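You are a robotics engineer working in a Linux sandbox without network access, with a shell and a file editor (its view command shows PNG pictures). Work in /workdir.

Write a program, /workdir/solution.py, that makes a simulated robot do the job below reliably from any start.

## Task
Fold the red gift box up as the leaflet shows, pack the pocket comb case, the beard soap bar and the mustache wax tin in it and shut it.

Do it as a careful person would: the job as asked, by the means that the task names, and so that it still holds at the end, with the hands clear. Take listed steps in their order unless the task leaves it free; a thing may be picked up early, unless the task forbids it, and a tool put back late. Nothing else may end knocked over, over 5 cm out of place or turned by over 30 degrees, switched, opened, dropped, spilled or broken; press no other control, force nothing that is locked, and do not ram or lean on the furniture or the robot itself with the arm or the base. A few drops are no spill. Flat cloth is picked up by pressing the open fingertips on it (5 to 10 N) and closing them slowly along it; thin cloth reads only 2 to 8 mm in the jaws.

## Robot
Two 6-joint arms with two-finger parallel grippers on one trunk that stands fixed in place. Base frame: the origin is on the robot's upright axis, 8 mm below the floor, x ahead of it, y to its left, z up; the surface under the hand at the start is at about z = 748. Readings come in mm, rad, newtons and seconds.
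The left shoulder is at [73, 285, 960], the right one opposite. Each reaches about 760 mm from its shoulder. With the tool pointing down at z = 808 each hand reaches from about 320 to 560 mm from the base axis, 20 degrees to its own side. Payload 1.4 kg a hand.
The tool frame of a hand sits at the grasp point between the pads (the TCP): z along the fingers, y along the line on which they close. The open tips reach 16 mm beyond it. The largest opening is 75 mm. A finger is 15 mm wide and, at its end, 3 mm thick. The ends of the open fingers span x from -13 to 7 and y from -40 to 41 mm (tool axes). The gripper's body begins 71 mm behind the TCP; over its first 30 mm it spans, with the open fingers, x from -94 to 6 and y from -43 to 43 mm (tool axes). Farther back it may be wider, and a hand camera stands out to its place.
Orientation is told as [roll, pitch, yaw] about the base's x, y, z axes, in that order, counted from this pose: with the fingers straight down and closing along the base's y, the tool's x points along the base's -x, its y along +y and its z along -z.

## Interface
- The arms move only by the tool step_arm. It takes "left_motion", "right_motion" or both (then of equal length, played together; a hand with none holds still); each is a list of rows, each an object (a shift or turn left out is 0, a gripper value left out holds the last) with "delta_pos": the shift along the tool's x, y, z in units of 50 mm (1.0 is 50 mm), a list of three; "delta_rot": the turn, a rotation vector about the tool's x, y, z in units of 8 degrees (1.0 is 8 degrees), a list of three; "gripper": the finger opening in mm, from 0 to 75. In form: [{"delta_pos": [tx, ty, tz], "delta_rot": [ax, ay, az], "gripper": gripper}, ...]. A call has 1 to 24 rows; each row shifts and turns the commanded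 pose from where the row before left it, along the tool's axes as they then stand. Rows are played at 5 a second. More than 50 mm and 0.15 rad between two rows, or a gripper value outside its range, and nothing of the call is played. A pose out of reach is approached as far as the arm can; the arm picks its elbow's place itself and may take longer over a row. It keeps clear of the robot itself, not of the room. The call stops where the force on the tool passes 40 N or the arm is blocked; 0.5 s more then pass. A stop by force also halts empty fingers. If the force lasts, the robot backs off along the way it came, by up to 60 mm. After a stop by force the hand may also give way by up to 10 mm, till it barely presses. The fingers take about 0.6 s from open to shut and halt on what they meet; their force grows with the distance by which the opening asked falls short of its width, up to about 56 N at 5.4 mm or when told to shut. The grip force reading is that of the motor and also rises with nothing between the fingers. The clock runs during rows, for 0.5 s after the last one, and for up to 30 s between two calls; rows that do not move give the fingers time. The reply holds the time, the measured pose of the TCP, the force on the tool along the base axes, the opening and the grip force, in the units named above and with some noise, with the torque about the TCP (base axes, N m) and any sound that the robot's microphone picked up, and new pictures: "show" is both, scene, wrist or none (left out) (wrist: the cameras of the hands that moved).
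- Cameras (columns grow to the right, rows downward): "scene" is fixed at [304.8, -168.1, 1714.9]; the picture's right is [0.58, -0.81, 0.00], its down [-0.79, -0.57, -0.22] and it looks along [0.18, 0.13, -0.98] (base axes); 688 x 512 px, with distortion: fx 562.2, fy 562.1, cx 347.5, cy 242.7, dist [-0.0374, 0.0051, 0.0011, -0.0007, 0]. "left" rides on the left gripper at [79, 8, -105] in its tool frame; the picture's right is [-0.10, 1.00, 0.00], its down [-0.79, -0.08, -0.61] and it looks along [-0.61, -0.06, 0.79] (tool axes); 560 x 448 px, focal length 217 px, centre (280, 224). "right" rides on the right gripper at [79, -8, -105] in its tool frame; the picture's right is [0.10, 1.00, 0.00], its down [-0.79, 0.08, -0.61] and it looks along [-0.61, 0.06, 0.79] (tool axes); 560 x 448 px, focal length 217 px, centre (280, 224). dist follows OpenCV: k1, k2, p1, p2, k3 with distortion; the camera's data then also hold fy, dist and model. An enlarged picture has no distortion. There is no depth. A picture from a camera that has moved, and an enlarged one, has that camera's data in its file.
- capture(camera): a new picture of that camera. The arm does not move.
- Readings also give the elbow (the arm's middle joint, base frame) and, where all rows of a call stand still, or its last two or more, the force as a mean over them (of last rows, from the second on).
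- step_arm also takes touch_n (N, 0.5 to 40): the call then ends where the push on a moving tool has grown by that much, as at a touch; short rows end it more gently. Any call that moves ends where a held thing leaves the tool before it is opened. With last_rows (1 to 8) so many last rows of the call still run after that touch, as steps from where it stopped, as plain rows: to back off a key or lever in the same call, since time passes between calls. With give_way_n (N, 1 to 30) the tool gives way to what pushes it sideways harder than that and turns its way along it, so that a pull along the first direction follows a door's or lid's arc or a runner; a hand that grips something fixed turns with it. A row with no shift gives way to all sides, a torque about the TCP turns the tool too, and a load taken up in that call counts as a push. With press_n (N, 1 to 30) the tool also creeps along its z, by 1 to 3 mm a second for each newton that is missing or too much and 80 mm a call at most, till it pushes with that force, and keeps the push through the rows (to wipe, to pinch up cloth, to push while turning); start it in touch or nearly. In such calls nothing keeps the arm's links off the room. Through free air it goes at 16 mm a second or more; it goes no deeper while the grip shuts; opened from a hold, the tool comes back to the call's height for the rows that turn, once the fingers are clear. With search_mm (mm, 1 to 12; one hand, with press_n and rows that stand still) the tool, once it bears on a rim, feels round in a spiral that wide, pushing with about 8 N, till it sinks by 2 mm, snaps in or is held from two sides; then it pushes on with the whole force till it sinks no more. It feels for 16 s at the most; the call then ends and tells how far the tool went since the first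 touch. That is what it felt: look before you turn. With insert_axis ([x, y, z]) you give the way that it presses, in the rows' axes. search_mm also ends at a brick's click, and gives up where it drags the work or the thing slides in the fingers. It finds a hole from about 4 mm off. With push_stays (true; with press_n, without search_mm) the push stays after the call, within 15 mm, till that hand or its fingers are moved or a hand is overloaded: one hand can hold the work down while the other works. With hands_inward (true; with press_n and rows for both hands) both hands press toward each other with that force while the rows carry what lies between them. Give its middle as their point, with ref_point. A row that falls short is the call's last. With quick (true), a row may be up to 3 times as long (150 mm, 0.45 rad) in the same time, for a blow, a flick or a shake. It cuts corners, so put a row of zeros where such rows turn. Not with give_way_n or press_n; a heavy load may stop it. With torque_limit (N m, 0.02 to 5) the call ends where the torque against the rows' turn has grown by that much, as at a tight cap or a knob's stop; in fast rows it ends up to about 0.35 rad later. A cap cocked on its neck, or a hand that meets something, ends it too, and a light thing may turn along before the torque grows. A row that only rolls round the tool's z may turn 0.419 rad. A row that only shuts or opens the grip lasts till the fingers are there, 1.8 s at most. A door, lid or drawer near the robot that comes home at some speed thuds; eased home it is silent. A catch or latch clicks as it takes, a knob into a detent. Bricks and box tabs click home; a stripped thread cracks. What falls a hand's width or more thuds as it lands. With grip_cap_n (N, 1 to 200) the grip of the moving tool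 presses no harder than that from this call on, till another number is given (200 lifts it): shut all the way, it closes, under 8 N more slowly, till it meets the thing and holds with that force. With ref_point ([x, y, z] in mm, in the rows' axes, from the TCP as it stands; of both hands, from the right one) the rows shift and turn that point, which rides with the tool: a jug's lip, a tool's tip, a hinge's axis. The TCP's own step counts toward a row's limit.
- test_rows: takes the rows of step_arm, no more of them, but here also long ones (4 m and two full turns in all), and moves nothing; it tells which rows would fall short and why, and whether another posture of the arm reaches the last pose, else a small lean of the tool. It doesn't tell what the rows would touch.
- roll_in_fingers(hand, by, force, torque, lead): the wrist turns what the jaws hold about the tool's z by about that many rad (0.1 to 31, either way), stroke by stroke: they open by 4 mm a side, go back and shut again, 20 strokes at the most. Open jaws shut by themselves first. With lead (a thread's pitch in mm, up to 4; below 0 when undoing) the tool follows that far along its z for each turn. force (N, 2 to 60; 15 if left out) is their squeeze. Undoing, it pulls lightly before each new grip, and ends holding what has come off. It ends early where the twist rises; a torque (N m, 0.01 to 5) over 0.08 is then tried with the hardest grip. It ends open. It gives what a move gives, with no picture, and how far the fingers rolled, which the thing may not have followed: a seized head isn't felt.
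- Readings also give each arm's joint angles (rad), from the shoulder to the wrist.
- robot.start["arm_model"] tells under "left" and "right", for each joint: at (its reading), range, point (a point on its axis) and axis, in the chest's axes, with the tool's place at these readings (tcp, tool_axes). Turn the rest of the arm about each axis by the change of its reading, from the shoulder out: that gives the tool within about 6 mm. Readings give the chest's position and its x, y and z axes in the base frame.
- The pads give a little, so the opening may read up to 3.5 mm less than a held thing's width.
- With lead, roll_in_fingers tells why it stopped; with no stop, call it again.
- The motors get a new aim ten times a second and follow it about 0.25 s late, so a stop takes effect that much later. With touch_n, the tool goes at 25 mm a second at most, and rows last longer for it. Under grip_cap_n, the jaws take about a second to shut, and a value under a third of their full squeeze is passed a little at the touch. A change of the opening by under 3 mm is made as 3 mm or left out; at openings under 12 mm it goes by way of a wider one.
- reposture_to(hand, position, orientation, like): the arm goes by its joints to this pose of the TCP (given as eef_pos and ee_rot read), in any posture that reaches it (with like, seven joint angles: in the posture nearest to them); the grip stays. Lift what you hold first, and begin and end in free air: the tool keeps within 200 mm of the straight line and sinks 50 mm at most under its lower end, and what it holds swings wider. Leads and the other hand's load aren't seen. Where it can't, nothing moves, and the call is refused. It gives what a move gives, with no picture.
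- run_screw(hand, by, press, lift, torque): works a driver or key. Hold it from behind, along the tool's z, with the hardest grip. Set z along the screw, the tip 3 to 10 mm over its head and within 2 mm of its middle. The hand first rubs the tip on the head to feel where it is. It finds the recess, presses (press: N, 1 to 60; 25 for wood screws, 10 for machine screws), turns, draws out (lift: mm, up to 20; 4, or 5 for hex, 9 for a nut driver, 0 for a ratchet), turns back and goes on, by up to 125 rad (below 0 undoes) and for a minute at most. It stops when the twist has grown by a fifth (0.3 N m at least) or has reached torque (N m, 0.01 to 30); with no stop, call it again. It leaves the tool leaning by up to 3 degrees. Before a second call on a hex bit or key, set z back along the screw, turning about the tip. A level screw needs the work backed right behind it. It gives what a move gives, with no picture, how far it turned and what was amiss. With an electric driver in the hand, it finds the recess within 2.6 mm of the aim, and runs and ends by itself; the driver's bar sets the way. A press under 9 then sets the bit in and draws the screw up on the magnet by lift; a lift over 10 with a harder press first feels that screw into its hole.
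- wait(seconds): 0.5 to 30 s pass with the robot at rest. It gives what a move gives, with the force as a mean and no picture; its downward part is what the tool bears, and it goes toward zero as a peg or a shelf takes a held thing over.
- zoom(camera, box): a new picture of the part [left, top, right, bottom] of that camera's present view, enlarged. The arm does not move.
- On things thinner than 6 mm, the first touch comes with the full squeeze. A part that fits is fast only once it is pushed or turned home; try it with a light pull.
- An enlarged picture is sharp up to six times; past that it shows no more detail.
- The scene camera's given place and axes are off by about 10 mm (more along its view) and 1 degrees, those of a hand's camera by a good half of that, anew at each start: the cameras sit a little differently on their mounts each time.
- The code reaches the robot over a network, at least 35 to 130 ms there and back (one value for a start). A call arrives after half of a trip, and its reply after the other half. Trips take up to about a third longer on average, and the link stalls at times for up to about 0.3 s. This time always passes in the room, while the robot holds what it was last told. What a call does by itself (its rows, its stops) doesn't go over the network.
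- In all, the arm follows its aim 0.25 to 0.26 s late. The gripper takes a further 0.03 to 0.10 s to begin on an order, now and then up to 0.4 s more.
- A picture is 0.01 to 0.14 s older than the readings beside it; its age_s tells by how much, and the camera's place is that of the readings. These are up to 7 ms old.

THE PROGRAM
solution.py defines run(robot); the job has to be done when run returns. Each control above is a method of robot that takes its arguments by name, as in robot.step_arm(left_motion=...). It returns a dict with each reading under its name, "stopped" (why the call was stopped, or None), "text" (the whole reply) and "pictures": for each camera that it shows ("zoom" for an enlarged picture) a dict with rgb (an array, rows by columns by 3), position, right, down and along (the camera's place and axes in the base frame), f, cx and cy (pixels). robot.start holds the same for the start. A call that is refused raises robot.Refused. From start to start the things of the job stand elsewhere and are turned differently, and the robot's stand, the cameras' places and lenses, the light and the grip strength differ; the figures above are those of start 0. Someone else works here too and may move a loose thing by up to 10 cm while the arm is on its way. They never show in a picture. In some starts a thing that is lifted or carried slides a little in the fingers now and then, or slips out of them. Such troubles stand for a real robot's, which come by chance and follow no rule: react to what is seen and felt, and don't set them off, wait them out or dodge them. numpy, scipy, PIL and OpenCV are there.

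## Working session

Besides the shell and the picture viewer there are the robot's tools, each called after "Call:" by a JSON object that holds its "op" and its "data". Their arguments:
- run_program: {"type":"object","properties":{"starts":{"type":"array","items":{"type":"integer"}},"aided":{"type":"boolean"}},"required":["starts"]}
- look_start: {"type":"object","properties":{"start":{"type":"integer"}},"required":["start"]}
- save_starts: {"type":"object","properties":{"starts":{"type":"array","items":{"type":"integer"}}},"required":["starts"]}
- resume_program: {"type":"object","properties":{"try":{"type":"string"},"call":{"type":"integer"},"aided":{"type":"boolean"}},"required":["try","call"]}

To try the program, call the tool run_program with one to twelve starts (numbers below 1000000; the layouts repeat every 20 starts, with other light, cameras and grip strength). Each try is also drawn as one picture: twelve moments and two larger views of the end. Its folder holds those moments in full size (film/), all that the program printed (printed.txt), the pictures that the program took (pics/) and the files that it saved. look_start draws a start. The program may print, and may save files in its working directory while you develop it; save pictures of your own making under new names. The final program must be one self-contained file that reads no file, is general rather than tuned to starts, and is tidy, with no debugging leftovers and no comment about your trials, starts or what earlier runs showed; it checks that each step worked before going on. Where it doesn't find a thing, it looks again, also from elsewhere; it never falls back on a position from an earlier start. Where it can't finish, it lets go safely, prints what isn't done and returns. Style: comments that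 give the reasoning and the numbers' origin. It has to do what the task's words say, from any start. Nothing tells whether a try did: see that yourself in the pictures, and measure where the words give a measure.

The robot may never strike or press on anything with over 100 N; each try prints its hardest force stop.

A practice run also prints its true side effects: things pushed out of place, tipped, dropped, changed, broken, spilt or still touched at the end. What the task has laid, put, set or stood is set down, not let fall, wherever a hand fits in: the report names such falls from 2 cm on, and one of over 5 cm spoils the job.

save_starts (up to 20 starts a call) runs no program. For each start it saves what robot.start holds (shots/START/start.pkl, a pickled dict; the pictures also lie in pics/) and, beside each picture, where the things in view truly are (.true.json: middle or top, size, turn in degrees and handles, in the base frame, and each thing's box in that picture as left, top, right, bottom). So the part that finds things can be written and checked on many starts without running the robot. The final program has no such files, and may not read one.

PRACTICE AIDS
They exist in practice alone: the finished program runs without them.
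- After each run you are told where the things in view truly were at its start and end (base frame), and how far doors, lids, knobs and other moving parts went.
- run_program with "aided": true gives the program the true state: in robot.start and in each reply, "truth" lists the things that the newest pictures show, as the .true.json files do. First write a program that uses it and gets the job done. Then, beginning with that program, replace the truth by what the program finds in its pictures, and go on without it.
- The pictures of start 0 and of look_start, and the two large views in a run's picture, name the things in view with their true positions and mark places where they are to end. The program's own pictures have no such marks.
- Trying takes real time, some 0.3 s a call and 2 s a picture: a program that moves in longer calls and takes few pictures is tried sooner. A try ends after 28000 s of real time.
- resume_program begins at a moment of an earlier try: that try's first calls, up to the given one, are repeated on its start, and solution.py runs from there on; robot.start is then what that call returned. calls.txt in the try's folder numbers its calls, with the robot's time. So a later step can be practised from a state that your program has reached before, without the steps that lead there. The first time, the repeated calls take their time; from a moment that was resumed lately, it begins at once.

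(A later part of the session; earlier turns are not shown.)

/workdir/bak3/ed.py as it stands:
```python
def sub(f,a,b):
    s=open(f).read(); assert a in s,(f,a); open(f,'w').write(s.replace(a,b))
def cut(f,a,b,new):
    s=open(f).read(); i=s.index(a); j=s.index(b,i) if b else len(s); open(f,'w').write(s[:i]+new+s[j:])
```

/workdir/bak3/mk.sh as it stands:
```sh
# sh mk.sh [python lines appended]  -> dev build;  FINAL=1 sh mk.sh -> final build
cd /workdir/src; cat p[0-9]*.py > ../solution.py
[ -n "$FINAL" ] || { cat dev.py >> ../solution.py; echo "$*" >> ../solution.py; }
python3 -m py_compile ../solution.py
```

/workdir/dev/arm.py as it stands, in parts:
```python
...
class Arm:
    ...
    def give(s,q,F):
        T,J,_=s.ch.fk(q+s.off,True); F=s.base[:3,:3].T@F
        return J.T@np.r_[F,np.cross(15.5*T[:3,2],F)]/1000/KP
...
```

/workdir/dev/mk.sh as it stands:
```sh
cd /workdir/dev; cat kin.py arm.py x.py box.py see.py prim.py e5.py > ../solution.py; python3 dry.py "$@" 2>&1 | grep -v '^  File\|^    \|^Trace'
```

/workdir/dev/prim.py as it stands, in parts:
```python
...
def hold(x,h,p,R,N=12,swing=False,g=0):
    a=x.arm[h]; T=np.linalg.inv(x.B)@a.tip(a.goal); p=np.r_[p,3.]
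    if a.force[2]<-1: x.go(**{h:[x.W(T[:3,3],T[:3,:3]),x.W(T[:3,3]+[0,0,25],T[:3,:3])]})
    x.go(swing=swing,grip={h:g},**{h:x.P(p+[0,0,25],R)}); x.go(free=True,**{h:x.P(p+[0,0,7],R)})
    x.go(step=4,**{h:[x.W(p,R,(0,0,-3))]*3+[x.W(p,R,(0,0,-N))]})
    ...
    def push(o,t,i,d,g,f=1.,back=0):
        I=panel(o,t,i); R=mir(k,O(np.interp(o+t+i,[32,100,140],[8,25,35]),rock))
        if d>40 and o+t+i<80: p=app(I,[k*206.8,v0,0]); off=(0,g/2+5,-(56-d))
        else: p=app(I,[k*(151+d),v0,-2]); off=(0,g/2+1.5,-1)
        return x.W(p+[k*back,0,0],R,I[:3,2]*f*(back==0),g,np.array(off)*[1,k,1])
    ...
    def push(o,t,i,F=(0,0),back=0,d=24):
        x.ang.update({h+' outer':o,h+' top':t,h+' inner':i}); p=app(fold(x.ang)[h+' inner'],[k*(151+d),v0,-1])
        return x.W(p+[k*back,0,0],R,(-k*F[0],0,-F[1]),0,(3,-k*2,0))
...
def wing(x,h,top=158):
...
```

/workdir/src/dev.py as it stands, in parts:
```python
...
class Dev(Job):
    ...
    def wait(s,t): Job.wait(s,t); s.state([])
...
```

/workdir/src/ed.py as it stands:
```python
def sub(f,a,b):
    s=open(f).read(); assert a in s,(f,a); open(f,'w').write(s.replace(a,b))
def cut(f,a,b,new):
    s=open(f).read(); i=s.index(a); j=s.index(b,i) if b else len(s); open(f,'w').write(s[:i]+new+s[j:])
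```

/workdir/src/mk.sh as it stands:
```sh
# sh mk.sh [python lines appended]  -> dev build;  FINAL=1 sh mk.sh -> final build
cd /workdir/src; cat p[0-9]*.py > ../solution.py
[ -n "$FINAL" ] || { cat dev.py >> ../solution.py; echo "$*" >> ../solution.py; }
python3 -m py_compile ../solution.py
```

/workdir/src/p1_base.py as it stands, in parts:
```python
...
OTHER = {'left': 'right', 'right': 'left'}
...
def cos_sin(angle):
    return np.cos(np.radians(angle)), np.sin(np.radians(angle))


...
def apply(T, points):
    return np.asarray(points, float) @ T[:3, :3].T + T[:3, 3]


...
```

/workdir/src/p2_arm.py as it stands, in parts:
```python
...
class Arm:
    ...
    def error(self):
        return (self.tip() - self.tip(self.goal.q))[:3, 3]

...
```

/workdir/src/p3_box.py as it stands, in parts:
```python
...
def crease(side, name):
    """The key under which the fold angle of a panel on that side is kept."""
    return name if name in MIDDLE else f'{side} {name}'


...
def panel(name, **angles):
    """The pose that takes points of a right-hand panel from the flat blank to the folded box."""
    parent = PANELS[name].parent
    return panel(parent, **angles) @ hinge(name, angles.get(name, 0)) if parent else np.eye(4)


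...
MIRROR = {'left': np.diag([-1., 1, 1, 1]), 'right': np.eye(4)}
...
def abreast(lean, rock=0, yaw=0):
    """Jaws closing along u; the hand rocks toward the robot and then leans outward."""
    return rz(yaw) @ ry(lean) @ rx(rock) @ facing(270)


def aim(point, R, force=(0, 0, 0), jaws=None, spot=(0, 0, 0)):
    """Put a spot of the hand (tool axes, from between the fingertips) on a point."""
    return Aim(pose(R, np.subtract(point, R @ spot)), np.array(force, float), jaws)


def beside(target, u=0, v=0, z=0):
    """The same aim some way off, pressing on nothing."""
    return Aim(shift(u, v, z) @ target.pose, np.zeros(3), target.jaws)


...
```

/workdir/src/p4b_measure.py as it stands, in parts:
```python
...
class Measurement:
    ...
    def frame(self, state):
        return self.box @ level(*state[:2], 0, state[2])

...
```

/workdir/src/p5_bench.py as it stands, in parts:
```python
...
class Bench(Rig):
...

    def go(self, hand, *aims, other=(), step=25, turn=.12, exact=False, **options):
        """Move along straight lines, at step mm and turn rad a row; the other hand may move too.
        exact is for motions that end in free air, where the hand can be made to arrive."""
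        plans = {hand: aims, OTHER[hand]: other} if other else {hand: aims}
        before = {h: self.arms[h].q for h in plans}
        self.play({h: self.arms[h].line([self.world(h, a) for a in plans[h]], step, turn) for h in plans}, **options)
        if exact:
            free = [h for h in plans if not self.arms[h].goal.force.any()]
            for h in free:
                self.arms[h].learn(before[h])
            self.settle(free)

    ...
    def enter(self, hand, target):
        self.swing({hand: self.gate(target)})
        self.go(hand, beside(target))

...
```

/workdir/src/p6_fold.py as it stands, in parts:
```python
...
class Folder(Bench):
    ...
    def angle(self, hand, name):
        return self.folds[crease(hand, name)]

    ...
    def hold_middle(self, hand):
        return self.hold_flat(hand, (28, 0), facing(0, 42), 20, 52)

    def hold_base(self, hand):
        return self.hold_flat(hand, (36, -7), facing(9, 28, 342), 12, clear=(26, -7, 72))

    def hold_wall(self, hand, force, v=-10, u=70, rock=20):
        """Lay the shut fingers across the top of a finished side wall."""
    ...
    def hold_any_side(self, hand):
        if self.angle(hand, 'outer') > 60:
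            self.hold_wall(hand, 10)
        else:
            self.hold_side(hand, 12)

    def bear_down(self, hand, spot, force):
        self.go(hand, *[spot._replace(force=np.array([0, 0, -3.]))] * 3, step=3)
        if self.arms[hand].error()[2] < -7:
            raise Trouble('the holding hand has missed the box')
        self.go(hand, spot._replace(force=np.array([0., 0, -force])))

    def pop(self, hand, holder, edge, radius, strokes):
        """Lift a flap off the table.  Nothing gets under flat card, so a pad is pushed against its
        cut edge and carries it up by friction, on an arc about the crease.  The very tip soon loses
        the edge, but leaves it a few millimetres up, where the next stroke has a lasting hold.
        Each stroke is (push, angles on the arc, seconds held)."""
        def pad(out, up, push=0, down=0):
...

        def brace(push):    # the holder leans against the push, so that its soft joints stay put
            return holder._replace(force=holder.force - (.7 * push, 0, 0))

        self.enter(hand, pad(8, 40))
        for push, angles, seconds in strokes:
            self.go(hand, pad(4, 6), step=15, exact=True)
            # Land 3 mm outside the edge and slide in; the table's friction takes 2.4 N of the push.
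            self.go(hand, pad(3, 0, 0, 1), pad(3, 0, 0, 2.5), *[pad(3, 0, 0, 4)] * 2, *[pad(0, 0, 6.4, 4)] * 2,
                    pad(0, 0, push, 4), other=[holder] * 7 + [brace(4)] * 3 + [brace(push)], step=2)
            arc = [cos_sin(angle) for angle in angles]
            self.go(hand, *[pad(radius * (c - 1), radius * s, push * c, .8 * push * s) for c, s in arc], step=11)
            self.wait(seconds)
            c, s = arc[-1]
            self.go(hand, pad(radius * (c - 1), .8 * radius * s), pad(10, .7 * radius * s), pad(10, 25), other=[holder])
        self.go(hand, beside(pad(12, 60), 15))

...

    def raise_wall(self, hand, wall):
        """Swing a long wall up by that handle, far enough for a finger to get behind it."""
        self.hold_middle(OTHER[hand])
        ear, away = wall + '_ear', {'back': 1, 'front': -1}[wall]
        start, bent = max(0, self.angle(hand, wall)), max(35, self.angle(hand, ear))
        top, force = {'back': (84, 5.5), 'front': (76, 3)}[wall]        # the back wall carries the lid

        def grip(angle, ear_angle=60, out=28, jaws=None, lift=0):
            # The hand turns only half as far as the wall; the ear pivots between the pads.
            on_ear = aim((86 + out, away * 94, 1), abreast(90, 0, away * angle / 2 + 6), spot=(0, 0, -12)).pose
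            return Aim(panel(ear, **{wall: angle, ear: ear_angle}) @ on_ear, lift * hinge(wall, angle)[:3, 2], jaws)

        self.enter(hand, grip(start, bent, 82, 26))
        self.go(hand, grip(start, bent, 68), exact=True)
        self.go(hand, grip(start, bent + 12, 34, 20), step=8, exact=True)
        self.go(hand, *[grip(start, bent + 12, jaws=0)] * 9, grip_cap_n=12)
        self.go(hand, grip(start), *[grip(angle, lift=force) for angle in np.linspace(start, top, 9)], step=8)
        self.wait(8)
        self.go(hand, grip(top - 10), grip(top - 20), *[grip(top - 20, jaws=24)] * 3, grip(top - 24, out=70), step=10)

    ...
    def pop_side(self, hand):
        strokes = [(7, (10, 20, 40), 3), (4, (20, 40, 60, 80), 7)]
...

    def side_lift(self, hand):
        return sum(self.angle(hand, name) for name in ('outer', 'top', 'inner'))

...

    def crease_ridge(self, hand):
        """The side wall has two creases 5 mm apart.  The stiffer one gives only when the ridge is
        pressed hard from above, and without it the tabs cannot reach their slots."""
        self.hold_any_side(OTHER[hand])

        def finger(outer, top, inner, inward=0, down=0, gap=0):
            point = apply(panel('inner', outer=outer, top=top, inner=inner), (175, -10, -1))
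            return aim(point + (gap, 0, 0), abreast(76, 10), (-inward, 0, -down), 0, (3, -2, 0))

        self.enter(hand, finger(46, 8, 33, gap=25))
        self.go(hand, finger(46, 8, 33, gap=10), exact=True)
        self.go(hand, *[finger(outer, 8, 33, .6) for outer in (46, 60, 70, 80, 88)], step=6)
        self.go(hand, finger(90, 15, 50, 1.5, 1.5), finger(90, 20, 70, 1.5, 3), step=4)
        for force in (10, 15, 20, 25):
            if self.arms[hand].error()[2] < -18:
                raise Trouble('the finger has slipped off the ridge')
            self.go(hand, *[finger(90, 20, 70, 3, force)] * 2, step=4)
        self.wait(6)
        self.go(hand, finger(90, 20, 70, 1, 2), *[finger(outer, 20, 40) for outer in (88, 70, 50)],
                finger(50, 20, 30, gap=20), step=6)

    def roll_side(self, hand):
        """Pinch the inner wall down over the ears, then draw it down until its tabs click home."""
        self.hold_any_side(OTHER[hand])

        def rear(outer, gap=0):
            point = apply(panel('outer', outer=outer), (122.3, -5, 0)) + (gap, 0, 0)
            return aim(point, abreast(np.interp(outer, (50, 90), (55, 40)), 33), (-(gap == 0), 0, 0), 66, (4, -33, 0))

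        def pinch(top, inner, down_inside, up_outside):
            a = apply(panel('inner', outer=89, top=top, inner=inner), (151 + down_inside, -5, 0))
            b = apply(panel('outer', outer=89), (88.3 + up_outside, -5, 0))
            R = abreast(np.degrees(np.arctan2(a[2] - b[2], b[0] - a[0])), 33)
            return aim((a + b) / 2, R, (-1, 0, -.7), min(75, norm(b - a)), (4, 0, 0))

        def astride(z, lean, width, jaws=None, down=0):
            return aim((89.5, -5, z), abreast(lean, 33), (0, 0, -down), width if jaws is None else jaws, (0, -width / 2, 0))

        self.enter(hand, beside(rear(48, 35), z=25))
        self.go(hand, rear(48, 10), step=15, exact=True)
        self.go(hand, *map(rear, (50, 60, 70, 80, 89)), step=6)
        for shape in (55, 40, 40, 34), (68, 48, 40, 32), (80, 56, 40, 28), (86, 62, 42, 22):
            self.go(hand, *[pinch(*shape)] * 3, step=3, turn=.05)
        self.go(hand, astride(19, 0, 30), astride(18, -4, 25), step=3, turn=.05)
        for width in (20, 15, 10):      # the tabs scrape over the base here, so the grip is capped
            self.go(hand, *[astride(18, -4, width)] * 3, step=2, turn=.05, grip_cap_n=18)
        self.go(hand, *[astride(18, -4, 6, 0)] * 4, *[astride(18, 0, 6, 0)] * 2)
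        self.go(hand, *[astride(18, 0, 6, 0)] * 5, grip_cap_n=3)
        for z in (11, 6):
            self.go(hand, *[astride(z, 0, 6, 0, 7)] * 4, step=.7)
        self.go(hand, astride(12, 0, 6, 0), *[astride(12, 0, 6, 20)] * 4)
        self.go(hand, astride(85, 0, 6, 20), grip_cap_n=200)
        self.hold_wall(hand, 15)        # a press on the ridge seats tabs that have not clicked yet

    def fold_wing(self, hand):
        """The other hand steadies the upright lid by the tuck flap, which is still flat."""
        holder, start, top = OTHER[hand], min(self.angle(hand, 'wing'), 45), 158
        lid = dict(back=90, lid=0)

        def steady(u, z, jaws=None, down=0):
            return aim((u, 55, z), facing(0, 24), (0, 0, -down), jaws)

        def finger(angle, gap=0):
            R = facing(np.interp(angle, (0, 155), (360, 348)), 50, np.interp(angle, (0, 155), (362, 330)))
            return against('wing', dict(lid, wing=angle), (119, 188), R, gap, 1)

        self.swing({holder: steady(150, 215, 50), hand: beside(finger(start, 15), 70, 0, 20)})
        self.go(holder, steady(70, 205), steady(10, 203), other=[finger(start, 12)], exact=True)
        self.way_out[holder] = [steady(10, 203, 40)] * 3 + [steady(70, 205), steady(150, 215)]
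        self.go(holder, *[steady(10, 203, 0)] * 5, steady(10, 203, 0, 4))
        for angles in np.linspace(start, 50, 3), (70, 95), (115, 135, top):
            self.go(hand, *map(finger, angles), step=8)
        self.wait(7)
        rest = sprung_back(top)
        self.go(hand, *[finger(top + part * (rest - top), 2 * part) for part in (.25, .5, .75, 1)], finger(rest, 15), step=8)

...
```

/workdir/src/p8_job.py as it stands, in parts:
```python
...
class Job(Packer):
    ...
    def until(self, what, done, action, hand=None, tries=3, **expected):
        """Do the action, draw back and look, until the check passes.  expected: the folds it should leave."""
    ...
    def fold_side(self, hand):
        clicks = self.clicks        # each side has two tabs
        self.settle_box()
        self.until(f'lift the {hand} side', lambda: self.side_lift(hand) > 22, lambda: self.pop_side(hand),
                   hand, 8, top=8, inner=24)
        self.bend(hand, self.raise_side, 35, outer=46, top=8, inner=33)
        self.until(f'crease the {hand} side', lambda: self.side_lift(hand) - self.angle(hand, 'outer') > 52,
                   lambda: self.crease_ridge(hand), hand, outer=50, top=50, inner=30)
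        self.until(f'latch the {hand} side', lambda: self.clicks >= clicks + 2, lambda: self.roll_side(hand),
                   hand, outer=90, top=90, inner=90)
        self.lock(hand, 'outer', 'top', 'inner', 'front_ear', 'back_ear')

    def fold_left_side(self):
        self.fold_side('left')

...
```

```bash
cd /workdir/src; cat > e.py <<'E'
from ed import *
f='p6_fold.py'
sub(f,"def pop(self, hand, holder, edge, radius, strokes):","def pop(self, hand, holder, edge, radius, strokes, duck=0):")
sub(f,'''        Each stroke is (push, angles on the arc, seconds held)."""
        def pad(out, up, push=0, down=0):
            return aim((edge[0] + out, edge[1], up), abreast(6, 11, -4), (-push, 0, -down), 50, (6, -25, 0))
''','''        Each stroke is (push, angles on the arc, seconds held).  duck: how much farther the hand rocks
        toward the robot as it moves inward, to pass the wing of the upright lid."""
        def pad(out, up, push=0, down=0):
            R = abreast(6, 11 + np.interp(-out, (1, 12), (0, duck)), -4)
            return aim((edge[0] + out, edge[1], up), R, (-push, 0, -down), 50, (6, -25, 0))
''')
sub(f,"        self.pop(hand, self.hold_base(OTHER[hand]), (206.8, -13), 58, strokes[int(self.side_lift(hand) > 12):])",
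"        self.pop(hand, self.hold_base(OTHER[hand]), (206.8, -13), 58, strokes[int(self.side_lift(hand) > 12):], duck=21)")
cut(f,"        self.go(hand, *[astride(18, 0, 6, 0)] * 5, grip_cap_n=3)","    def fold_wing(",'''        clicks = self.clicks
        for z, grip, down in (14, 4, 9), (10, 8, 18), (6, 12, 27):      # the sliding pad drags the inner wall along
            self.go(hand, *[astride(z + 4, 0, 6, 0, down - 9)] * 4, grip_cap_n=grip)
            self.go(hand, *[astride(z, 0, 6, 0, down)] * 6, step=.7)
            if self.clicks >= clicks + 2:
                break
        # Wide open, or a wall that has not latched would wedge itself between the rising fingers.
        self.go(hand, astride(z + 2, 0, 6, 0), *[astride(z + 2, 0, 30, 64)] * 4, step=4)
        self.go(hand, astride(88, 0, 30, 64), grip_cap_n=200)
        if self.clicks < clicks + 2:
            self.hold_wall(hand, 15)        # a press on the ridge seats tabs that stand in their slots

''')
E
python3 e.py; sh mk.sh "RESUME=('111_start34','fold_ears'); UNTIL='fold_right_side'"; cd ../runs; for s in 25 27 28 31 33 34 36; do echo $s $(grep -o " b=[0-9]*" 111_start$s/trace.txt | tail -n 12); done; grep -o " b=[0-9]*\| f=[0-9]*" 107_start23/trace.txt | tail -n 12 | xargs
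```

```text
25 b=92 b=92 b=82 b=83 b=89 b=80 b=82 b=84 b=86 b=88 b=85 b=87
27 b=36 b=145 b=153 b=91 b=91 b=82 b=82 b=92 b=80 b=82 b=84 b=87
28 b=32 b=31 b=145 b=153 b=91 b=92 b=80 b=81 b=92 b=80 b=82 b=83
31 b=36 b=144 b=153 b=91 b=92 b=81 b=82 b=92 b=80 b=81 b=83 b=85
33 b=145 b=152 b=91 b=90 b=80 b=81 b=92 b=79 b=80 b=82 b=84 b=85
34 b=144 b=152 b=91 b=91 b=81 b=82 b=90 b=78 b=80 b=81 b=83 b=85
36 b=31 b=28 b=144 b=151 b=89 b=89 b=80 b=81 b=90 b=78 b=80 b=82
b=79 f=89 b=84 b=80 f=91 f=88 b=82 b=84 b=85 b=87 b=89 b=91
```

Call:
{"op": "resume_program", "data": {"try": "111_start34", "call": 465, "aided": true}}

```text
start 34: the program ran to its end; ended at 1088 s after 155 calls; force stops 1, the hardest at 40 N; side effects: none; picture: runs/112_start34/film.png
truly, at the start (base frame, mm): red gift box middle [298.0, -159.0, 745.0], turned -97.0 degrees; pocket comb case middle [478.0, -444.0, 752.0], turned 73.0 degrees; red gift box inside top [302.0, -160.0, 746.0], turned -97.0 degrees; beard soap bar middle [292.0, -422.0, 753.0], turned 68.0 degrees; mustache wax tin middle [326.0, 195.0, 753.0], turned -111.0 degrees; red gift box left outer wall middle [311.0, -42.0, 745.0], turned to -0.0 degrees (shut 90.0, open 0.0); red gift box left front ear middle [228.0, -40.0, 745.0], turned to -0.0 degrees (shut 90.0, open 0.0); red gift box left wall top middle [315.0, -11.0, 745.0], turned to 0.0 degrees (shut 90.0, open 0.0); red gift box left inner wall middle [318.0, 19.0, 745.0], turned to 0.0 degrees (shut 90.0, open 0.0); red gift box left back ear middle [393.0, -59.0, 745.0], turned to 0.0 degrees (shut 90.0, open 0.0); red gift box front wall middle [214.0, -149.0, 745.0], turned to 0.0 degrees (shut 90.0, open 0.0); red gift box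 right inner wall middle [278.0, -338.0, 745.0], turned to 0.0 degrees (shut 90.0, open 0.0); red gift box right wall top middle [281.0, -307.0, 745.0], turned to 0.0 degrees (shut 90.0, open 0.0); red gift box back wall middle [383.0, -169.0, 745.0], turned to -0.0 degrees (shut 90.0, open 0.0); red gift box right outer wall middle [285.0, -276.0, 745.0], turned to -0.0 degrees (shut 90.0, open 0.0); red gift box right back ear middle [368.0, -278.0, 745.0], turned to 0.0 degrees (shut 90.0, open 0.0)
truly, at the end (base frame, mm): red gift box middle [350.0, 50.0, 799.0], turned -94.0 degrees; pocket comb case middle [478.0, -444.0, 752.0], turned 73.0 degrees; red gift box inside top [352.0, 50.0, 796.0], turned -94.0 degrees; beard soap bar middle [377.0, -395.0, 753.0], turned 68.0 degrees; mustache wax tin middle [415.0, 362.0, 753.0], turned -80.0 degrees; red gift box left front ear middle [377.0, 135.0, 841.0], turned to 88.4 degrees (shut 90.0, open 0.0); red gift box left wall top middle [404.0, 172.0, 810.0], turned to 35.2 degrees (shut 90.0, open 0.0); red gift box left outer wall middle [379.0, 155.0, 805.0], turned to 49.7 degrees (shut 90.0, open 0.0); red gift box right inner wall middle [335.0, -129.0, 799.0], turned to -0.8 degrees (shut 90.0, open 0.0); red gift box left inner wall middle [415.0, 145.0, 814.0], turned to 72.6 degrees (shut 90.0, open 0.0); red gift box right wall top middle [339.0, -99.0, 799.0], turned to -1.0 degrees (shut 90.0, open 0.0); red gift box left back ear middle [397.0, 134.0, 769.0], turned to 86.6 degrees (shut 90.0, open 0.0); red gift box right outer wall middle [341.0, -67.0, 799.0], turned to -0.4 degrees (shut 90.0, open 0.0); red gift box front wall middle [363.0, 49.0, 864.0], turned to 81.7 degrees (shut 90.0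, open 0.0); red gift box right front ear middle [365.0, -37.0, 841.0], turned to 91.5 degrees (shut 90.0, open 0.0); red gift box left lid wing middle [485.0, 142.0, 745.0], turned to 0.0 degrees (shut 90.0, open 0.0)
truly, parts that move: red gift box left outer wall turns from 90 (shut) to 0 (open) degrees: -0 at the start, -0 to 90.6 on the way, 49.7 at the end; red gift box left front ear turns from 90 (shut) to 0 (open) degrees: -0 at the start, -27.5 to 158.9 on the way, 88.4 at the end; red gift box left wall top turns from 90 (shut) to 0 (open) degrees: 0 at the start, -1.6 to 65.3 on the way, 35.2 at the end; red gift box left inner wall turns from 90 (shut) to 0 (open) degrees: 0 at the start, 0 to 124.5 on the way, 72.6 at the end; red gift box left back ear turns from 90 (shut) to 0 (open) degrees: 0 at the start, -27.6 to 157.5 on the way, 86.6 at the end; red gift box front wall turns from 90 (shut) to 0 (open) degrees: 0 at the start, 0 to 152.9 on the way, 81.7 at the end; red gift box right inner wall turns from 90 (shut) to 0 (open) degrees: 0 at the start, -0.8 to 4.6 on the way, -0.8 at the end; red gift box right wall top turns from 90 (shut) to 0 (open) degrees: 0 at the start, -1 to 3.1 on the way, -1 at the end
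```

```bash
cd /workdir/runs; cat 112_start34/o.txt | cut -c1-200; grep "pop:\|roll_side" 112_start34/trace.txt | cut -c1-150 | head -n 44; tail -n 12 112_start34/trace.txt | cut -c1-150
```

```text
497 pop_side l Li=44(2) Lt=-36(-1)
528 pop_side l Li=19(29) Lt=19(4)
549 raise_side l Li=24(36) Lo=45 Lt=17(5)
576 crease_ridge l Li=17(42) Lo=50 Lt=59(36)
  !! 606 roll_side:29 left hand out of reach, approached as far as the arm can: row 5 (row 5: the arm would meet the robot's body; short by 4.0 mm and 0.017 rad)
latch the left side: a pose was out of reach
  !! 607 back_off:13 left hand out of reach, approached as far as the arm can: row 1 (row 1: the arm would meet the robot's body; short by 7.0 mm and 0.0 rad)
  !! 609 withdraw:6 stopped in row 5 (right hand): the force on the tool passed its limit at 40 N (the readings are from after the stop)
619 roll_side l err[45.3 24.2  4.3] sh0.26 b=80(0) Lfe=97(88) Li=17(73) Lo=50 Lt=59(35)
FAILED 619 Failure('the box cannot be made out any more') ['fold_left_side:1951', 'fold_side:1946', 'until:1864', 'inspect:2059', 'inspect:1168']
real 334 s
474 pop:13 L[190.4  -1.3  43.5] g50 F[ 1 -1  2] 
479 pop:15 L[187.2  -6.2   8.6] g50 F[ 1 -2 -1] 
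480 pop:17 L[178.5  -6.7   3.8] g50 F[6 0 4] R[ 38.2 -10.3   3.6] g0 F[ 6 -2 15] 
481 pop:20 L[150.9 -10.8  42. ] g50 F[-1  0 -1]  Li=1.3 Lt=-1.6
482 pop:21 
483 pop:23 L[189.1  -2.4  28.4] g50 F[-1 -1  1] R[40.1 -9.2  3.3] g0 F[ 1  0 16] 
486 pop:15 L[187.   -5.2   9. ] g50 F[ 1 -1  0] 
487 pop:17 L[180.3  -4.9   4.1] g50 F[3 0 2] R[38.7 -9.8  3.6] g0 F[ 4 -1 16] 
488 pop:20 L[135.7 -15.6  55.4] g50 F[ 2 -1  0] 
489 pop:21 
490 pop:23 L[190.5  -5.2  30.2] g50 F[ 0 -2  1] R[40.5 -9.5  3.1] g0 F[ 2  0 14] 
491 pop:24 L[207.   -3.   64.8] g50 F[-1  1  0] 
507 pop:13 L[190.8  -5.3  44.7] g50 F[0 1 1] 
512 pop:15 L[185.2  -3.7   8.8] g50 F[ 0  1 -1] 
513 pop:17 L[178.9  -7.4   4.1] g51 F[ 6 -2  4] R[ 37.1 -12.5   3.6] g0 F[ 5 -2 16] 
514 pop:20 L[168.4  -9.2  40.4] g51 F[4 1 1]  Li=22 Lt=15
515 pop:21 
516 pop:23 L[190.9  -3.4  29.3] g50 F[ 0 -1  0] R[ 40.  -11.1   3.2] g0 F[ 2 -1 18]  Li=9 Lt=0.4
517 pop:15 L[188.5  -4.3  10.4] g50 F[0 0 1] 
518 pop:17 L[178.5  -7.5   4.1] g50 F[ 4 -1  4] R[ 37.8 -12.3   3.3] g0 F[ 4 -2 18] 
519 pop:20 L[140.   -7.2  59.2] g50 F[2 0 0]  Li=52 Lo=7 Lt=15
520 pop:21 
521 pop:23 L[191.7  -5.4  27.4] g50 F[-1  0  0] R[ 40.4 -10.9   3.2] g0 F[ 1 -1 16]  Li=29 Lo=0.2 Lt=4.1
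522 pop:24 L[209.4  -4.1  62.4] g50 F[ 0  0 -1] 
587 roll_side:17 L[129.   -0.9  82. ] g66 F[1 0 2] 
592 roll_side:18 L[103.3  -0.8  54.9] g66 F[-1  1  2]  Li=50 Lo=54 Lt=43
593 roll_side:19 L[66.4 -0.  61. ] g66 F[ 2 -1  0]  Li=42 Lo=88 Lt=37
594 roll_side:21 L[67.3 -0.2 52. ] g51 F[ 1  0 -1]  Li=49 Lo=90 Lt=43
595 roll_side:21 L[68.5 -0.4 43.6] g44 F[ 2 -1  1]  Li=62 Lo=88 Lt=53
596 roll_side:21 L[70.8  0.8 35.8] g33 F[ 1 -1  0]  Li=79 Lo=90 Lt=57
597 roll_side:21 L[72.9  1.7 29.3] g29 F[ 1 -2  3]  b=80 Li=92 Lt=54
598 roll_side:22 L[75.8  1.5 22.4] g25 F[ 2 -1  2]  Li=104
599 roll_side:24 L[77.4  1.1 21.7] g20 F[0 1 1]  Li=110
600 roll_side:24 L[81.4  1.4 21.1] g13 F[0 1 1]  Lbe=91 Lfe=92 Li=116 Lt=56
601 roll_side:24 L[83.6  1.2 21. ] g9 F[-1  1 -1]  b=82 Li=119 Lt=58
602 roll_side:25 L[84.3  1.3 21.2] g6 F[0 1 1]  Lfe=90 Li=124 Lt=55 Ri=0.8 Ro=-1.7 Rt=0.5
603 roll_side:28 L[84.1  1.2 21.2] g6 F[-1  1  0]  Ro=-2.2
604 roll_side:29 L[83.4 -2.3 13.6] g6 F[-1  2  7] 
605 roll_side:28 L[83.6 -3.  11.5] g6 F[-1  1  6] 
  !! 606 roll_side:29 left hand out of reach, approached as far as the arm can: row 5 (row 5: the arm would meet the robot's body; short by 4.0 mm and
619 roll_side l err[45.3 24.2  4.3] sh0.26 b=80(0) Lfe=97(88) Li=17(73) Lo=50 Lt=59(35)
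605 roll_side:28 L[83.6 -3.  11.5] g6 F[-1  1  6] 
  !! 606 roll_side:29 left hand out of reach, approached as far as the arm can: row 5 (row 5: the arm would meet the robot's body; short by 4.0 mm and
latch the left side: a pose was out of reach
  !! 607 back_off:13 left hand out of reach, approached as far as the arm can: row 1 (row 1: the arm would meet the robot's body; short by 7.0 mm and 
608 back_off:13 L[ 90.7 -36.8  14.4] g17 F[-5  3 -2] box[-1.8 -8.   2.5] Li=122 Lt=57 Ri=4.6 Ro=-7 Rt=3.1
  !! 609 withdraw:6 stopped in row 5 (right hand): the force on the tool passed its limit at 40 N (the readings are from after the stop)
610 back_off:13 L[132.7 -48.7 103.1] g26 F[ 1  0 -1] box[-58.9 -55.9  -0.1] f=82 Lbe=89 Li=92 Lo=87 Lt=43 l=-39 Ri=1.3 Ro=1.7 Rt=1.2
611 withdraw:6 L[214.7 -46.6 113.8] g26 F[-1  2  0] box[-47.7 -31.2  -4.3] b=-0.0 f=158 Lbe=87 Li=73 Lo=50 Lt=35 l=0.0 Ri=-0.8 Ro=-0.4 Rt=-1.0
612 withdraw:6 R[227.4  -9.6 105.1] g70 F[ 1  0 -1] box[-47.  -20.7  -4.3] f=82
619 roll_side l err[45.3 24.2  4.3] sh0.26 b=80(0) Lfe=97(88) Li=17(73) Lo=50 Lt=59(35)
FAILED 619 Failure('the box cannot be made out any more') ['fold_left_side:1951', 'fold_side:1946', 'until:1864', 'inspect:2059', 'inspect:1168']
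real 334 s
```

View /workdir/runs/112_start34/film.png

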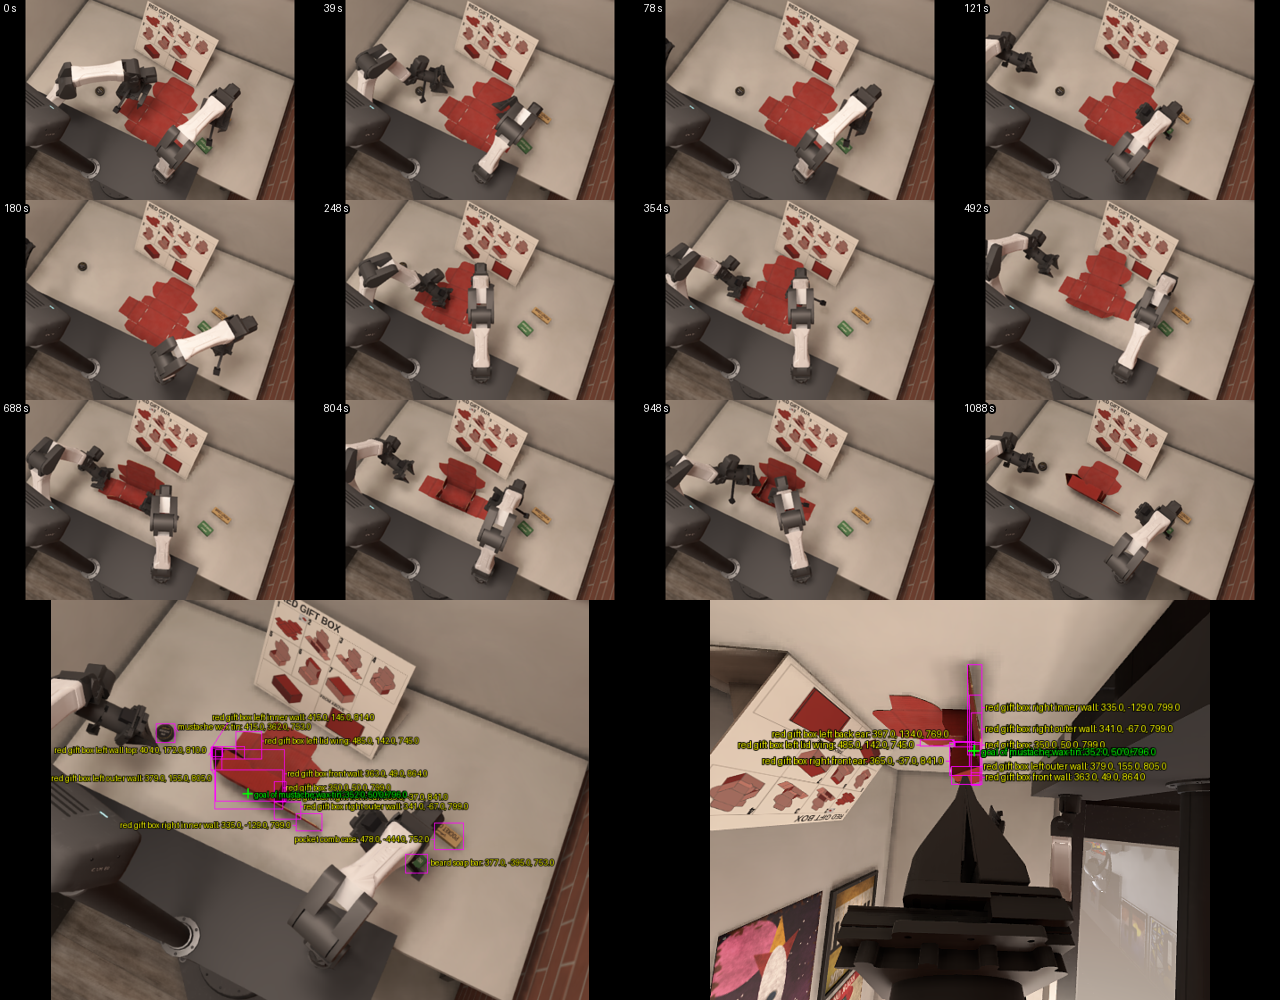

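```bash
cd /workdir/src; cat > e.py <<'E'
from ed import *
f='p6_fold.py'
cut(f,"    def pop(self","    def raise_wall(",'''    def pop(self, hand, holder, edge, radius, start, top, duck=0):
        """Lift a flap off the table.  Nothing gets under flat card, so a pad is pushed against its
        cut edge and carries it up by friction, on an arc about the crease.  The very tip may lose
        the edge, but leaves it a little higher each time, till a stroke has a lasting hold.
        duck: how much farther the hand rocks toward the robot on its way, to pass the lid's wing."""
        def pad(out, up, push=0, down=0):
            R = abreast(6, 11 + np.interp(-out, (3, 13), (0, duck)), -4)
            return aim((edge[0] + out, edge[1], up), R, (-push, 0, -down), 50, (6, -25, 0))

        def brace(push):    # the holder leans against the push, so that its soft joints stay put
            return holder._replace(force=holder.force - (.7 * push, 0, 0))

        def stroke(push, angles, seconds):
            self.go(hand, pad(4, 6), step=15, exact=True)
            # Land 3 mm outside the edge and slide in; the table's friction takes 2.4 N of the push.
            self.go(hand, pad(3, 0, 0, 1), pad(3, 0, 0, 2.5), *[pad(3, 0, 0, 4)] * 2, *[pad(0, 0, 6.4, 4)] * 2,
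                    pad(0, 0, push, 4), other=[holder] * 7 + [brace(4)] * 3 + [brace(push)], step=2)
            arc = [cos_sin(angle) for angle in angles]
            self.go(hand, *[pad(radius * (c - 1), radius * s, push * c, .8 * push * s) for c, s in arc], step=11)
            self.wait(seconds)
            held = self.stray(hand)[0] > -6     # without the edge, the pushing hand overshoots
            c, s = arc[-1]
            self.go(hand, pad(radius * (c - 1), .8 * radius * s), pad(10, .7 * radius * s), pad(10, 25), other=[holder])
            return held

        self.enter(hand, pad(8, 40))
        for _ in range(4):
            if start > 12 or stroke(6, (10, 20, 40), 3):
                break
        stroke(4, range(20, top + 1, 20), 7)
        self.go(hand, beside(pad(12, 60), 15))

    def pop_ear(self, hand, wall):
        """A long wall is too stiff to be lifted by friction, so its ear is bent up to serve as a handle."""
        edge = 137.4, {'back': 76, 'front': -84}[wall]
        self.pop(hand, self.hold_middle(OTHER[hand]), edge, 51.4, self.angle(hand, wall + '_ear'), 60)

''')
cut(f,"        strokes = [(7, (10, 20, 40), 3)","    def side_lift(",'''        self.pop(hand, self.hold_base(OTHER[hand]), (206.8, -13), 58, self.side_lift(hand), 80, duck=21)

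''')
cut(f,"    def crease_ridge(self","    def fold_wing(",'''    def roll_side(self, hand):
        """Pinch the inner wall down over the ears, then draw it down until its tabs click home."""
        self.hold_any_side(OTHER[hand])
        clicks = self.clicks

        def rear(outer, gap=0, jaws=66, down=0):
            point = apply(panel('outer', outer=outer), (120, -5, 0)) + (gap, 0, 0)
            return aim(point, abreast(54, 33), (-(gap == 0) - down / 6, 0, -down), jaws, (4, -jaws / 2, 0))

        def pinch(top, inner, down_inside, up_outside):
            a = apply(panel('inner', outer=89, top=top, inner=inner), (151 + down_inside, -5, 0))
            b = apply(panel('outer', outer=89), (88.3 + up_outside, -5, 0))
            R = abreast(np.degrees(np.arctan2(a[2] - b[2], b[0] - a[0])), 33)
            return aim((a + b) / 2, R, (-1, 0, -.7), min(75, norm(b - a)), (4, 0, 0))

        def astride(z, lean, width, jaws=None, down=0):
            return aim((89.5, -5, z), abreast(lean, 33), (0, 0, -down), width if jaws is None else jaws, (0, -width / 2, 0))

        self.enter(hand, beside(rear(48, 35), z=25))
        self.go(hand, rear(48, 10), step=15, exact=True)
        self.go(hand, *map(rear, (50, 60, 70, 80, 89)), step=6)
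        # The ridge is two creases 5 mm apart, and the tabs reach their slots only if both give.  The outer
        # one may be the stiffer; it is set by bearing on the ridge with the sloping pad.
        self.go(hand, *[rear(90, 0, 26)] * 2, step=3)
        for down in 6, 12, 18:
            self.go(hand, *[rear(90, 0, 26, down)] * 2)
        self.wait(6)
        self.go(hand, rear(90, 0, 26))
        for shape in (68, 48, 36, 32), (80, 56, 40, 28), (86, 62, 42, 22):
            self.go(hand, *[pinch(*shape)] * 3, step=3, turn=.05)
        self.go(hand, astride(19, 0, 30), astride(18, -4, 25), step=3, turn=.05)
        for width in (20, 15, 10):      # the tabs scrape over the base here, so the grip is capped
            self.go(hand, *[astride(18, -4, width)] * 3, step=2, turn=.05, grip_cap_n=18)
        self.go(hand, *[astride(18, -4, 6, 0)] * 4, *[astride(18, 0, 6, 0)] * 2)
        self.go(hand, *[astride(18, 0, 6, 0)] * 5, grip_cap_n=3)
        for z in (12, 8):
            self.go(hand, *[astride(z, 0, 6, 0, 7)] * 4, step=.7)
        # Wide open, or a wall that has not latched would wedge itself between the rising fingers.
        self.go(hand, astride(12, 0, 6, 0), *[astride(14, 0, 56)] * 4, step=4)
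        self.go(hand, astride(50, 10, 70), astride(90, 10, 70), grip_cap_n=200)
        if self.clicks < clicks + 2:
            self.hold_wall(hand, 15)        # a press on the ridge seats tabs that stand in their slots

''')
sub('p5_bench.py','''    def go(self, hand, *aims''','''    def stray(self, hand):
        """How far the fingertips have stopped from their goal, in that hand's half of the box frame."""
        return self.arms[hand].error() @ (self.box @ MIRROR[hand])[:3, :3]

    def go(self, hand, *aims''')
sub(f,"self.arms[hand].error()[2] < -7","self.stray(hand)[2] < -7")
cut('p8_job.py',"        self.until(f'crease the {hand} side'","        self.until(f'latch the","")
for g in 'dev.py','sim.py': sub(g,' crease_ridge','')
E
python3 e.py; export OMP_NUM_THREADS=1; python3 sim.py "[1,14]" 0;  sh mk.sh "RESUME=('111_start34','fold_ears'); UNTIL='fold_right_side'"
```

```text
1 r Pw.D.D......D.. 
14 l PsPw.DD.D........ 
```

Call:
{"op": "resume_program", "data": {"try": "111_start34", "call": 465, "aided": true}}

```text
start 34: the program ran to its end; ended at 1029 s after 137 calls; force stops 0; side effects: none; picture: runs/113_start34/film.png
truly, at the start (base frame, mm): red gift box middle [298.0, -159.0, 745.0], turned -97.0 degrees; pocket comb case middle [478.0, -444.0, 752.0], turned 73.0 degrees; red gift box inside top [302.0, -160.0, 746.0], turned -97.0 degrees; beard soap bar middle [292.0, -422.0, 753.0], turned 68.0 degrees; mustache wax tin middle [326.0, 195.0, 753.0], turned -111.0 degrees; red gift box left outer wall middle [311.0, -42.0, 745.0], turned to -0.0 degrees (shut 90.0, open 0.0); red gift box left front ear middle [228.0, -40.0, 745.0], turned to -0.0 degrees (shut 90.0, open 0.0); red gift box left wall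 top middle [315.0, -11.0, 745.0], turned to 0.0 degrees (shut 90.0, open 0.0); red gift box left inner wall middle [318.0, 19.0, 745.0], turned to 0.0 degrees (shut 90.0, open 0.0); red gift box left back ear middle [393.0, -59.0, 745.0], turned to 0.0 degrees (shut 90.0, open 0.0); red gift box front wall middle [214.0, -149.0, 745.0], turned to 0.0 degrees (shut 90.0, open 0.0); red gift box right inner wall middle [278.0, -338.0, 745.0], turned to 0.0 degrees (shut 90.0, open 0.0); red gift box right wall top middle [281.0, -307.0, 745.0], turned to 0.0 degrees (shut 90.0, open 0.0); red gift box back wall middle [383.0, -169.0, 745.0], turned to -0.0 degrees (shut 90.0, open 0.0); red gift box right outer wall middle [285.0, -276.0, 745.0], turned to -0.0 degrees (shut 90.0, open 0.0); red gift box right back ear middle [368.0, -278.0, 745.0], turned to 0.0 degrees (shut 90.0, open 0.0)
truly, at the end (base frame, mm): red gift box middle [375.0, 0.0, 745.0], turned -87.0 degrees; pocket comb case middle [478.0, -444.0, 752.0], turned 73.0 degrees; red gift box inside top [379.0, 1.0, 746.0], turned -87.0 degrees; beard soap bar middle [377.0, -395.0, 753.0], turned 68.0 degrees; mustache wax tin middle [415.0, 362.0, 753.0], turned -80.0 degrees; red gift box left inner wall middle [367.0, 154.0, 806.0], turned to -19.0 degrees (shut 90.0, open 0.0); red gift box left wall top middle [368.0, 127.0, 791.0], turned to -2.6 degrees (shut 90.0, open 0.0); red gift box right inner wall middle [384.0, -179.0, 745.0], turned to 0.2 degrees (shut 90.0, open 0.0); red gift box right wall top middle [382.0, -148.0, 745.0], turned to -0.2 degrees (shut 90.0, open 0.0); red gift box left lid wing middle [449.0, 106.0, 857.0], turned to 0.0 degrees (shut 90.0, open 0.0); red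 gift box right lid wing middle [459.0, -97.0, 857.0], turned to 0.6 degrees (shut 90.0, open 0.0); red gift box left outer wall middle [369.0, 107.0, 767.0], turned to 50.1 degrees (shut 90.0, open 0.0); red gift box right front ear middle [347.0, -86.0, 773.0], turned to 92.1 degrees (shut 90.0, open 0.0); red gift box right outer wall middle [381.0, -117.0, 745.0], turned to 0.0 degrees (shut 90.0, open 0.0); red gift box left front ear middle [338.0, 85.0, 773.0], turned to 88.0 degrees (shut 90.0, open 0.0); red gift box right back ear middle [416.0, -82.0, 777.0], turned to 92.8 degrees (shut 90.0, open 0.0)
truly, parts that move: red gift box left outer wall turns from 90 (shut) to 0 (open) degrees: -0 at the start, -0 to 90.6 on the way, 50.1 at the end; red gift box left front ear turns from 90 (shut) to 0 (open) degrees: -0 at the start, -0 to 98.4 on the way, 88 at the end; red gift box left wall top turns from 90 (shut) to 0 (open) degrees: 0 at the start, -22.4 to 31.3 on the way, -2.6 at the end; red gift box left inner wall turns from 90 (shut) to 0 (open) degrees: 0 at the start, -49.3 to 43.8 on the way, -19 at the end; red gift box left back ear turns from 90 (shut) to 0 (open) degrees: 0 at the start, 0 to 93.2 on the way, 93.1 at the end; red gift box front wall turns from 90 (shut) to 0 (open) degrees: 0 at the start, 0 to 91.6 on the way, 87.9 at the end; red gift box right inner wall turns from 90 (shut) to 0 (open) degrees: 0 at the start, 0 to 0.3 on the way, 0.2 at the end; red gift box right wall top turns from 90 (shut) to 0 (open) degrees: 0 at the start, -0.3 to 0 on the way, -0.2 at the end
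```

```bash
cd /workdir/runs; r=113_start34; cat $r/o.txt | cut -c1-200; grep "stroke:6\|roll_side" $r/trace.txt | grep -v "held thing"| cut -c1-150 | sed 's/roll_side//;s/  */ /g' | head -n 64
```

```text
506 pop_side l Li=16 Lt=22(13)
531 raise_side l Li=34(23) Lo=47 Lt=5(16)
  !! 549 roll_side:25 left hand out of reach, approached as far as the arm can: row 2 (row 2: the arm would meet the robot's body; short by 11.0 mm and 0.035 rad)
latch the left side: a pose was out of reach
  !! 550 back_off:13 left hand out of reach, approached as far as the arm can: row 1 (row 1: the arm would meet the robot's body; short by 4.0 mm and 0.0 rad)
557 roll_side l mv[ 1 -9  3] Li=36(-5) Lo=41 Lt=-44(-2)
  !! 568 roll_side:18 left hand out of reach, approached as far as the arm can: row 2 (row 2: the arm would meet the robot's body; short by 14.0 mm and 0.0 rad)
latch the left side: a pose was out of reach
574 roll_side l Li=36(-5) Lo=42 Lt=-43(-2)
  !! 593 roll_side:25 left hand out of reach, approached as far as the arm can: row 1 (row 1: the arm would meet the robot's body; short by 9.0 mm and 0.035 rad)
latch the left side: a pose was out of reach
  !! 594 back_off:13 left hand out of reach, approached as far as the arm can: row 1 (row 1: the arm would meet the robot's body; short by 4.0 mm and 0.0 rad)
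601 roll_side l mv[ 0  3 -1] Li=40(-19) Lo=51 Lt=-59(-3)
FAILED 601 Failure('could not latch the left side') ['fold_left_side:1941', 'fold_side:1936', 'until:1849']
real 224 s
482 stroke:6 L[149.2 -10.1 43.3] g50 F[0 3 0] Li=-0.5 Lo=0.7 Lt=-0.6
489 stroke:6 L[167.8 -6.9 41.7] g50 F[3 2 0] Li=21 Lo=-0.0 Lt=16
497 stroke:6 L[139.3 -5.4 59.9] g50 F[ 3 -1 0] Li=37 Lo=9 Lt=27
542 :18 L[128.5 -2.2 77.7] g66 F[0 0 2] l=-0.6
544 :19 L[102.4 -2.5 51.2] g66 F[ 0 1 -2] 
545 :20 L[75.7 -1.7 60.3] g66 F[2 0 0] Li=8 Lo=80 Lt=-0.6
546 :23 L[79.2 -1.2 53.1] g32 F[ 2 -2 1] Lfe=97 Li=-26 Lo=91 Lt=-17 l=0.0
547 :25 L[82.9 -1.8 48.3] g32 F[1 0 4] Li=-30
548 :25 L[83.8 -3.9 45. ] g32 F[0 0 9] Lt=-18
 !! 549 :25 left hand out of reach, approached as far as the arm can: row 2 (row 2: the arm would meet the robot's body; short by 11.0 mm an
557 l mv[ 1 -9 3] Li=36(-5) Lo=41 Lt=-44(-2)
 !! 568 :18 left hand out of reach, approached as far as the arm can: row 2 (row 2: the arm would meet the robot's body; short by 14.0 mm an
574 l Li=36(-5) Lo=42 Lt=-43(-2)
584 :18 L[126.1 -8. 74. ] g66 F[1 0 1] 
589 :19 L[99. -2.6 53.9] g66 F[ 2 -2 1] box[-0.8 3. -1. ] Li=-32 Lo=64 Lt=-19
590 :20 L[72. -3.7 63.5] g66 F[ 2 -1 1] box[-0.8 3.5 -1. ] Li=-49 Lo=90 Lt=-22
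591 :23 L[80.7 -7. 47.3] g26 F[3 0 4] box[-0. 3.4 -1. ] Li=-37 Lt=-14
592 :25 L[82. -8.2 44.6] g27 F[0 0 6] box[-0. 3.4 -1. ] Li=-38 Lt=-14
 !! 593 :25 left hand out of reach, approached as far as the arm can: row 1 (row 1: the arm would meet the robot's body; short by 9.0 mm and
601 l mv[ 0 3 -1] Li=40(-19) Lo=51 Lt=-59(-3)
```

```bash
cd /workdir/src; cat dry.py | cut -c1-260 | head -n 30; cat t.py | cut -c1-220 | head -20; grep -n "def \|^[A-Z]* *=" ../dev/viz.py 2>/dev/null | cut -c1-200 | head
```

```text
# offline check of each fold: reach, trunk, arm gap, card hits in transit, room needed ahead
import sys,os; sys.path.insert(0,'/workdir/dev'); import viz,fast,glob,numpy as np
exec(''.join(open(f).read() for f in sorted(glob.glob('/workdir/src/p[0-9]*.py'))))
def where():
    f=sys._getframe(2); o=[]
    while f.f_code.co_name not in('one','<module>'):
        if f.f_code.co_name not in('go','<lambda>'): o.append('%s:%d'%(f.f_code.co_name,f.f_lineno-f.f_code.co_firstlineno))
        f=f.f_back
    return '<'.join(o[:3])
class R: start=viz.ST
class D(Job):
    def parts(s,h):
        a=s.arms[h]; return viz.hand(a.tip(),a.width,h)+viz.links(h,a.q+a.flex(a.q))
    def play(s,paths,**o):
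        w=where(); n=max(map(len,paths.values())); ang={k.replace('_',' '):v for k,v in s.folds.items()}; transit=any(t in w for t in('enter','swing','withdraw','hold_'))
        def rec(k,v,*i):
            if v<s.m.get(k,(999,))[0]: s.m[k]=(round(v),w,*i)
        for k in range(n):
            for h,p in paths.items():
                a=s.arms[h]
                if p: a.goal=p[min(k,len(p)-1)]; a.q=a.goal.q; a.width=a.goal.jaws if not s.grab else s.grab
                m=np.degrees(np.abs(a.q[:,None]-a.chain.limits).min(1)); rec('joint',m.min(),m.argmin()+1)
            if k%3==2 or k==n-1:
                pp={h:s.parts(h) for h in HANDS}; rec('gap',*viz.mind(pp['left'],pp['right']))
                for h in paths:
                    a=s.arms[h]; P=np.vstack(pp[h][:-2]); rec('body',np.hypot(np.maximum(P[:,0]-130,0),np.maximum(P[:,2]-830,0)).min()-42,h[0])
                    rec('low',min(Q[:,2].min() for Q in pp[h][2:4]+pp[h][6:])-740); Q=apply(inv(s.box),P); Q=Q[Q[:,2]<265]; i=(Q[:,1]-.55*Q[:,2]).argmax(); rec('ahead',-(Q[i,1]-.55*Q[i,2]),np.int32(Q[i]))
                    L=Q[Q[:,2]<30]
                    if len(L): rec('wide',-np.abs(L[:,0]).max())
                    if transit and a.goal.force[2]>-1 and n>1 and (k>2 or 'leave' not in w): rec('card',*fast.full(h,inv(s.box)@a.tip(),int(a.goal.jaws),ang,B=s.box,P=pp[h])[2],h[0],k,n)
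import dry; from dry import *
np.set_printoptions(suppress=True,precision=0,linewidth=200)
def play(s,paths,**o):
    w=dry.where(); best={}
    for k in range(max(map(len,paths.values()))):
        for h,p in paths.items():
            a=s.arms[h]
            if p: a.goal=p[min(k,len(p)-1)]; a.q=a.goal.q; a.width=max(a.goal.jaws,s.grab if s.carrying or "shut" in w else 0)
            pp=s.parts(h); P=np.vstack(pp); I=np.concatenate([[i]*len(x) for i,x in enumerate(pp)])
            best['table']=min(best.get('table',(99,)),(round(P[I>1,2].min()-740),h[0]))
            for sh,T in zip(SHEETS,sheet_poses(s.folds)):
                if any(x in sh[1] for x in SKIP): continue
                L=apply(inv(s.box@T),P); m=np.abs(L[:,2]-1)<12
                for l,i in zip(L[m],I[m]):
                    d=within(PANELS[sh[1]].outline,l); v=np.hypot(min(d,0),l[2]-1) if d<0 or abs(l[2]-1)>3 else -d
                    best[crease(*sh)]=min(best.get(crease(*sh),(99,)),(round(v),h[0],int(i),k))
    b={k:v for k,v in best.items() if v[0]<8}
    if b: print('  ',w,b)
D.play=play
for i,x,SKIP in eval(sys.argv[1]): print(one(i,x))
7:ST=pickle.load(open('/workdir/shots/2/start.pkl','rb'))
8:ARM={h:Arm(h,ST) for h in HANDS}
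9:SEC=[(0,-7,7,0,3),(30,-33,7,1.2,10),(57,-57,7,2.5,21),(73,-90,7,3,29),(87,-93,7,3,29)]
10:def cyl(a,b,r):
13:def bx(lo,hi): return np.array([[x,y,z] for x in (lo[0],hi[0]) for y in (lo[1],hi[1]) for z in (lo[2],hi[2])],float)
14:def hand(T,g,h):
21:def links(h,q):
24:def panels(B,ang):
26:def dist(A,Bp):
33:def mind(As,Bs):
```

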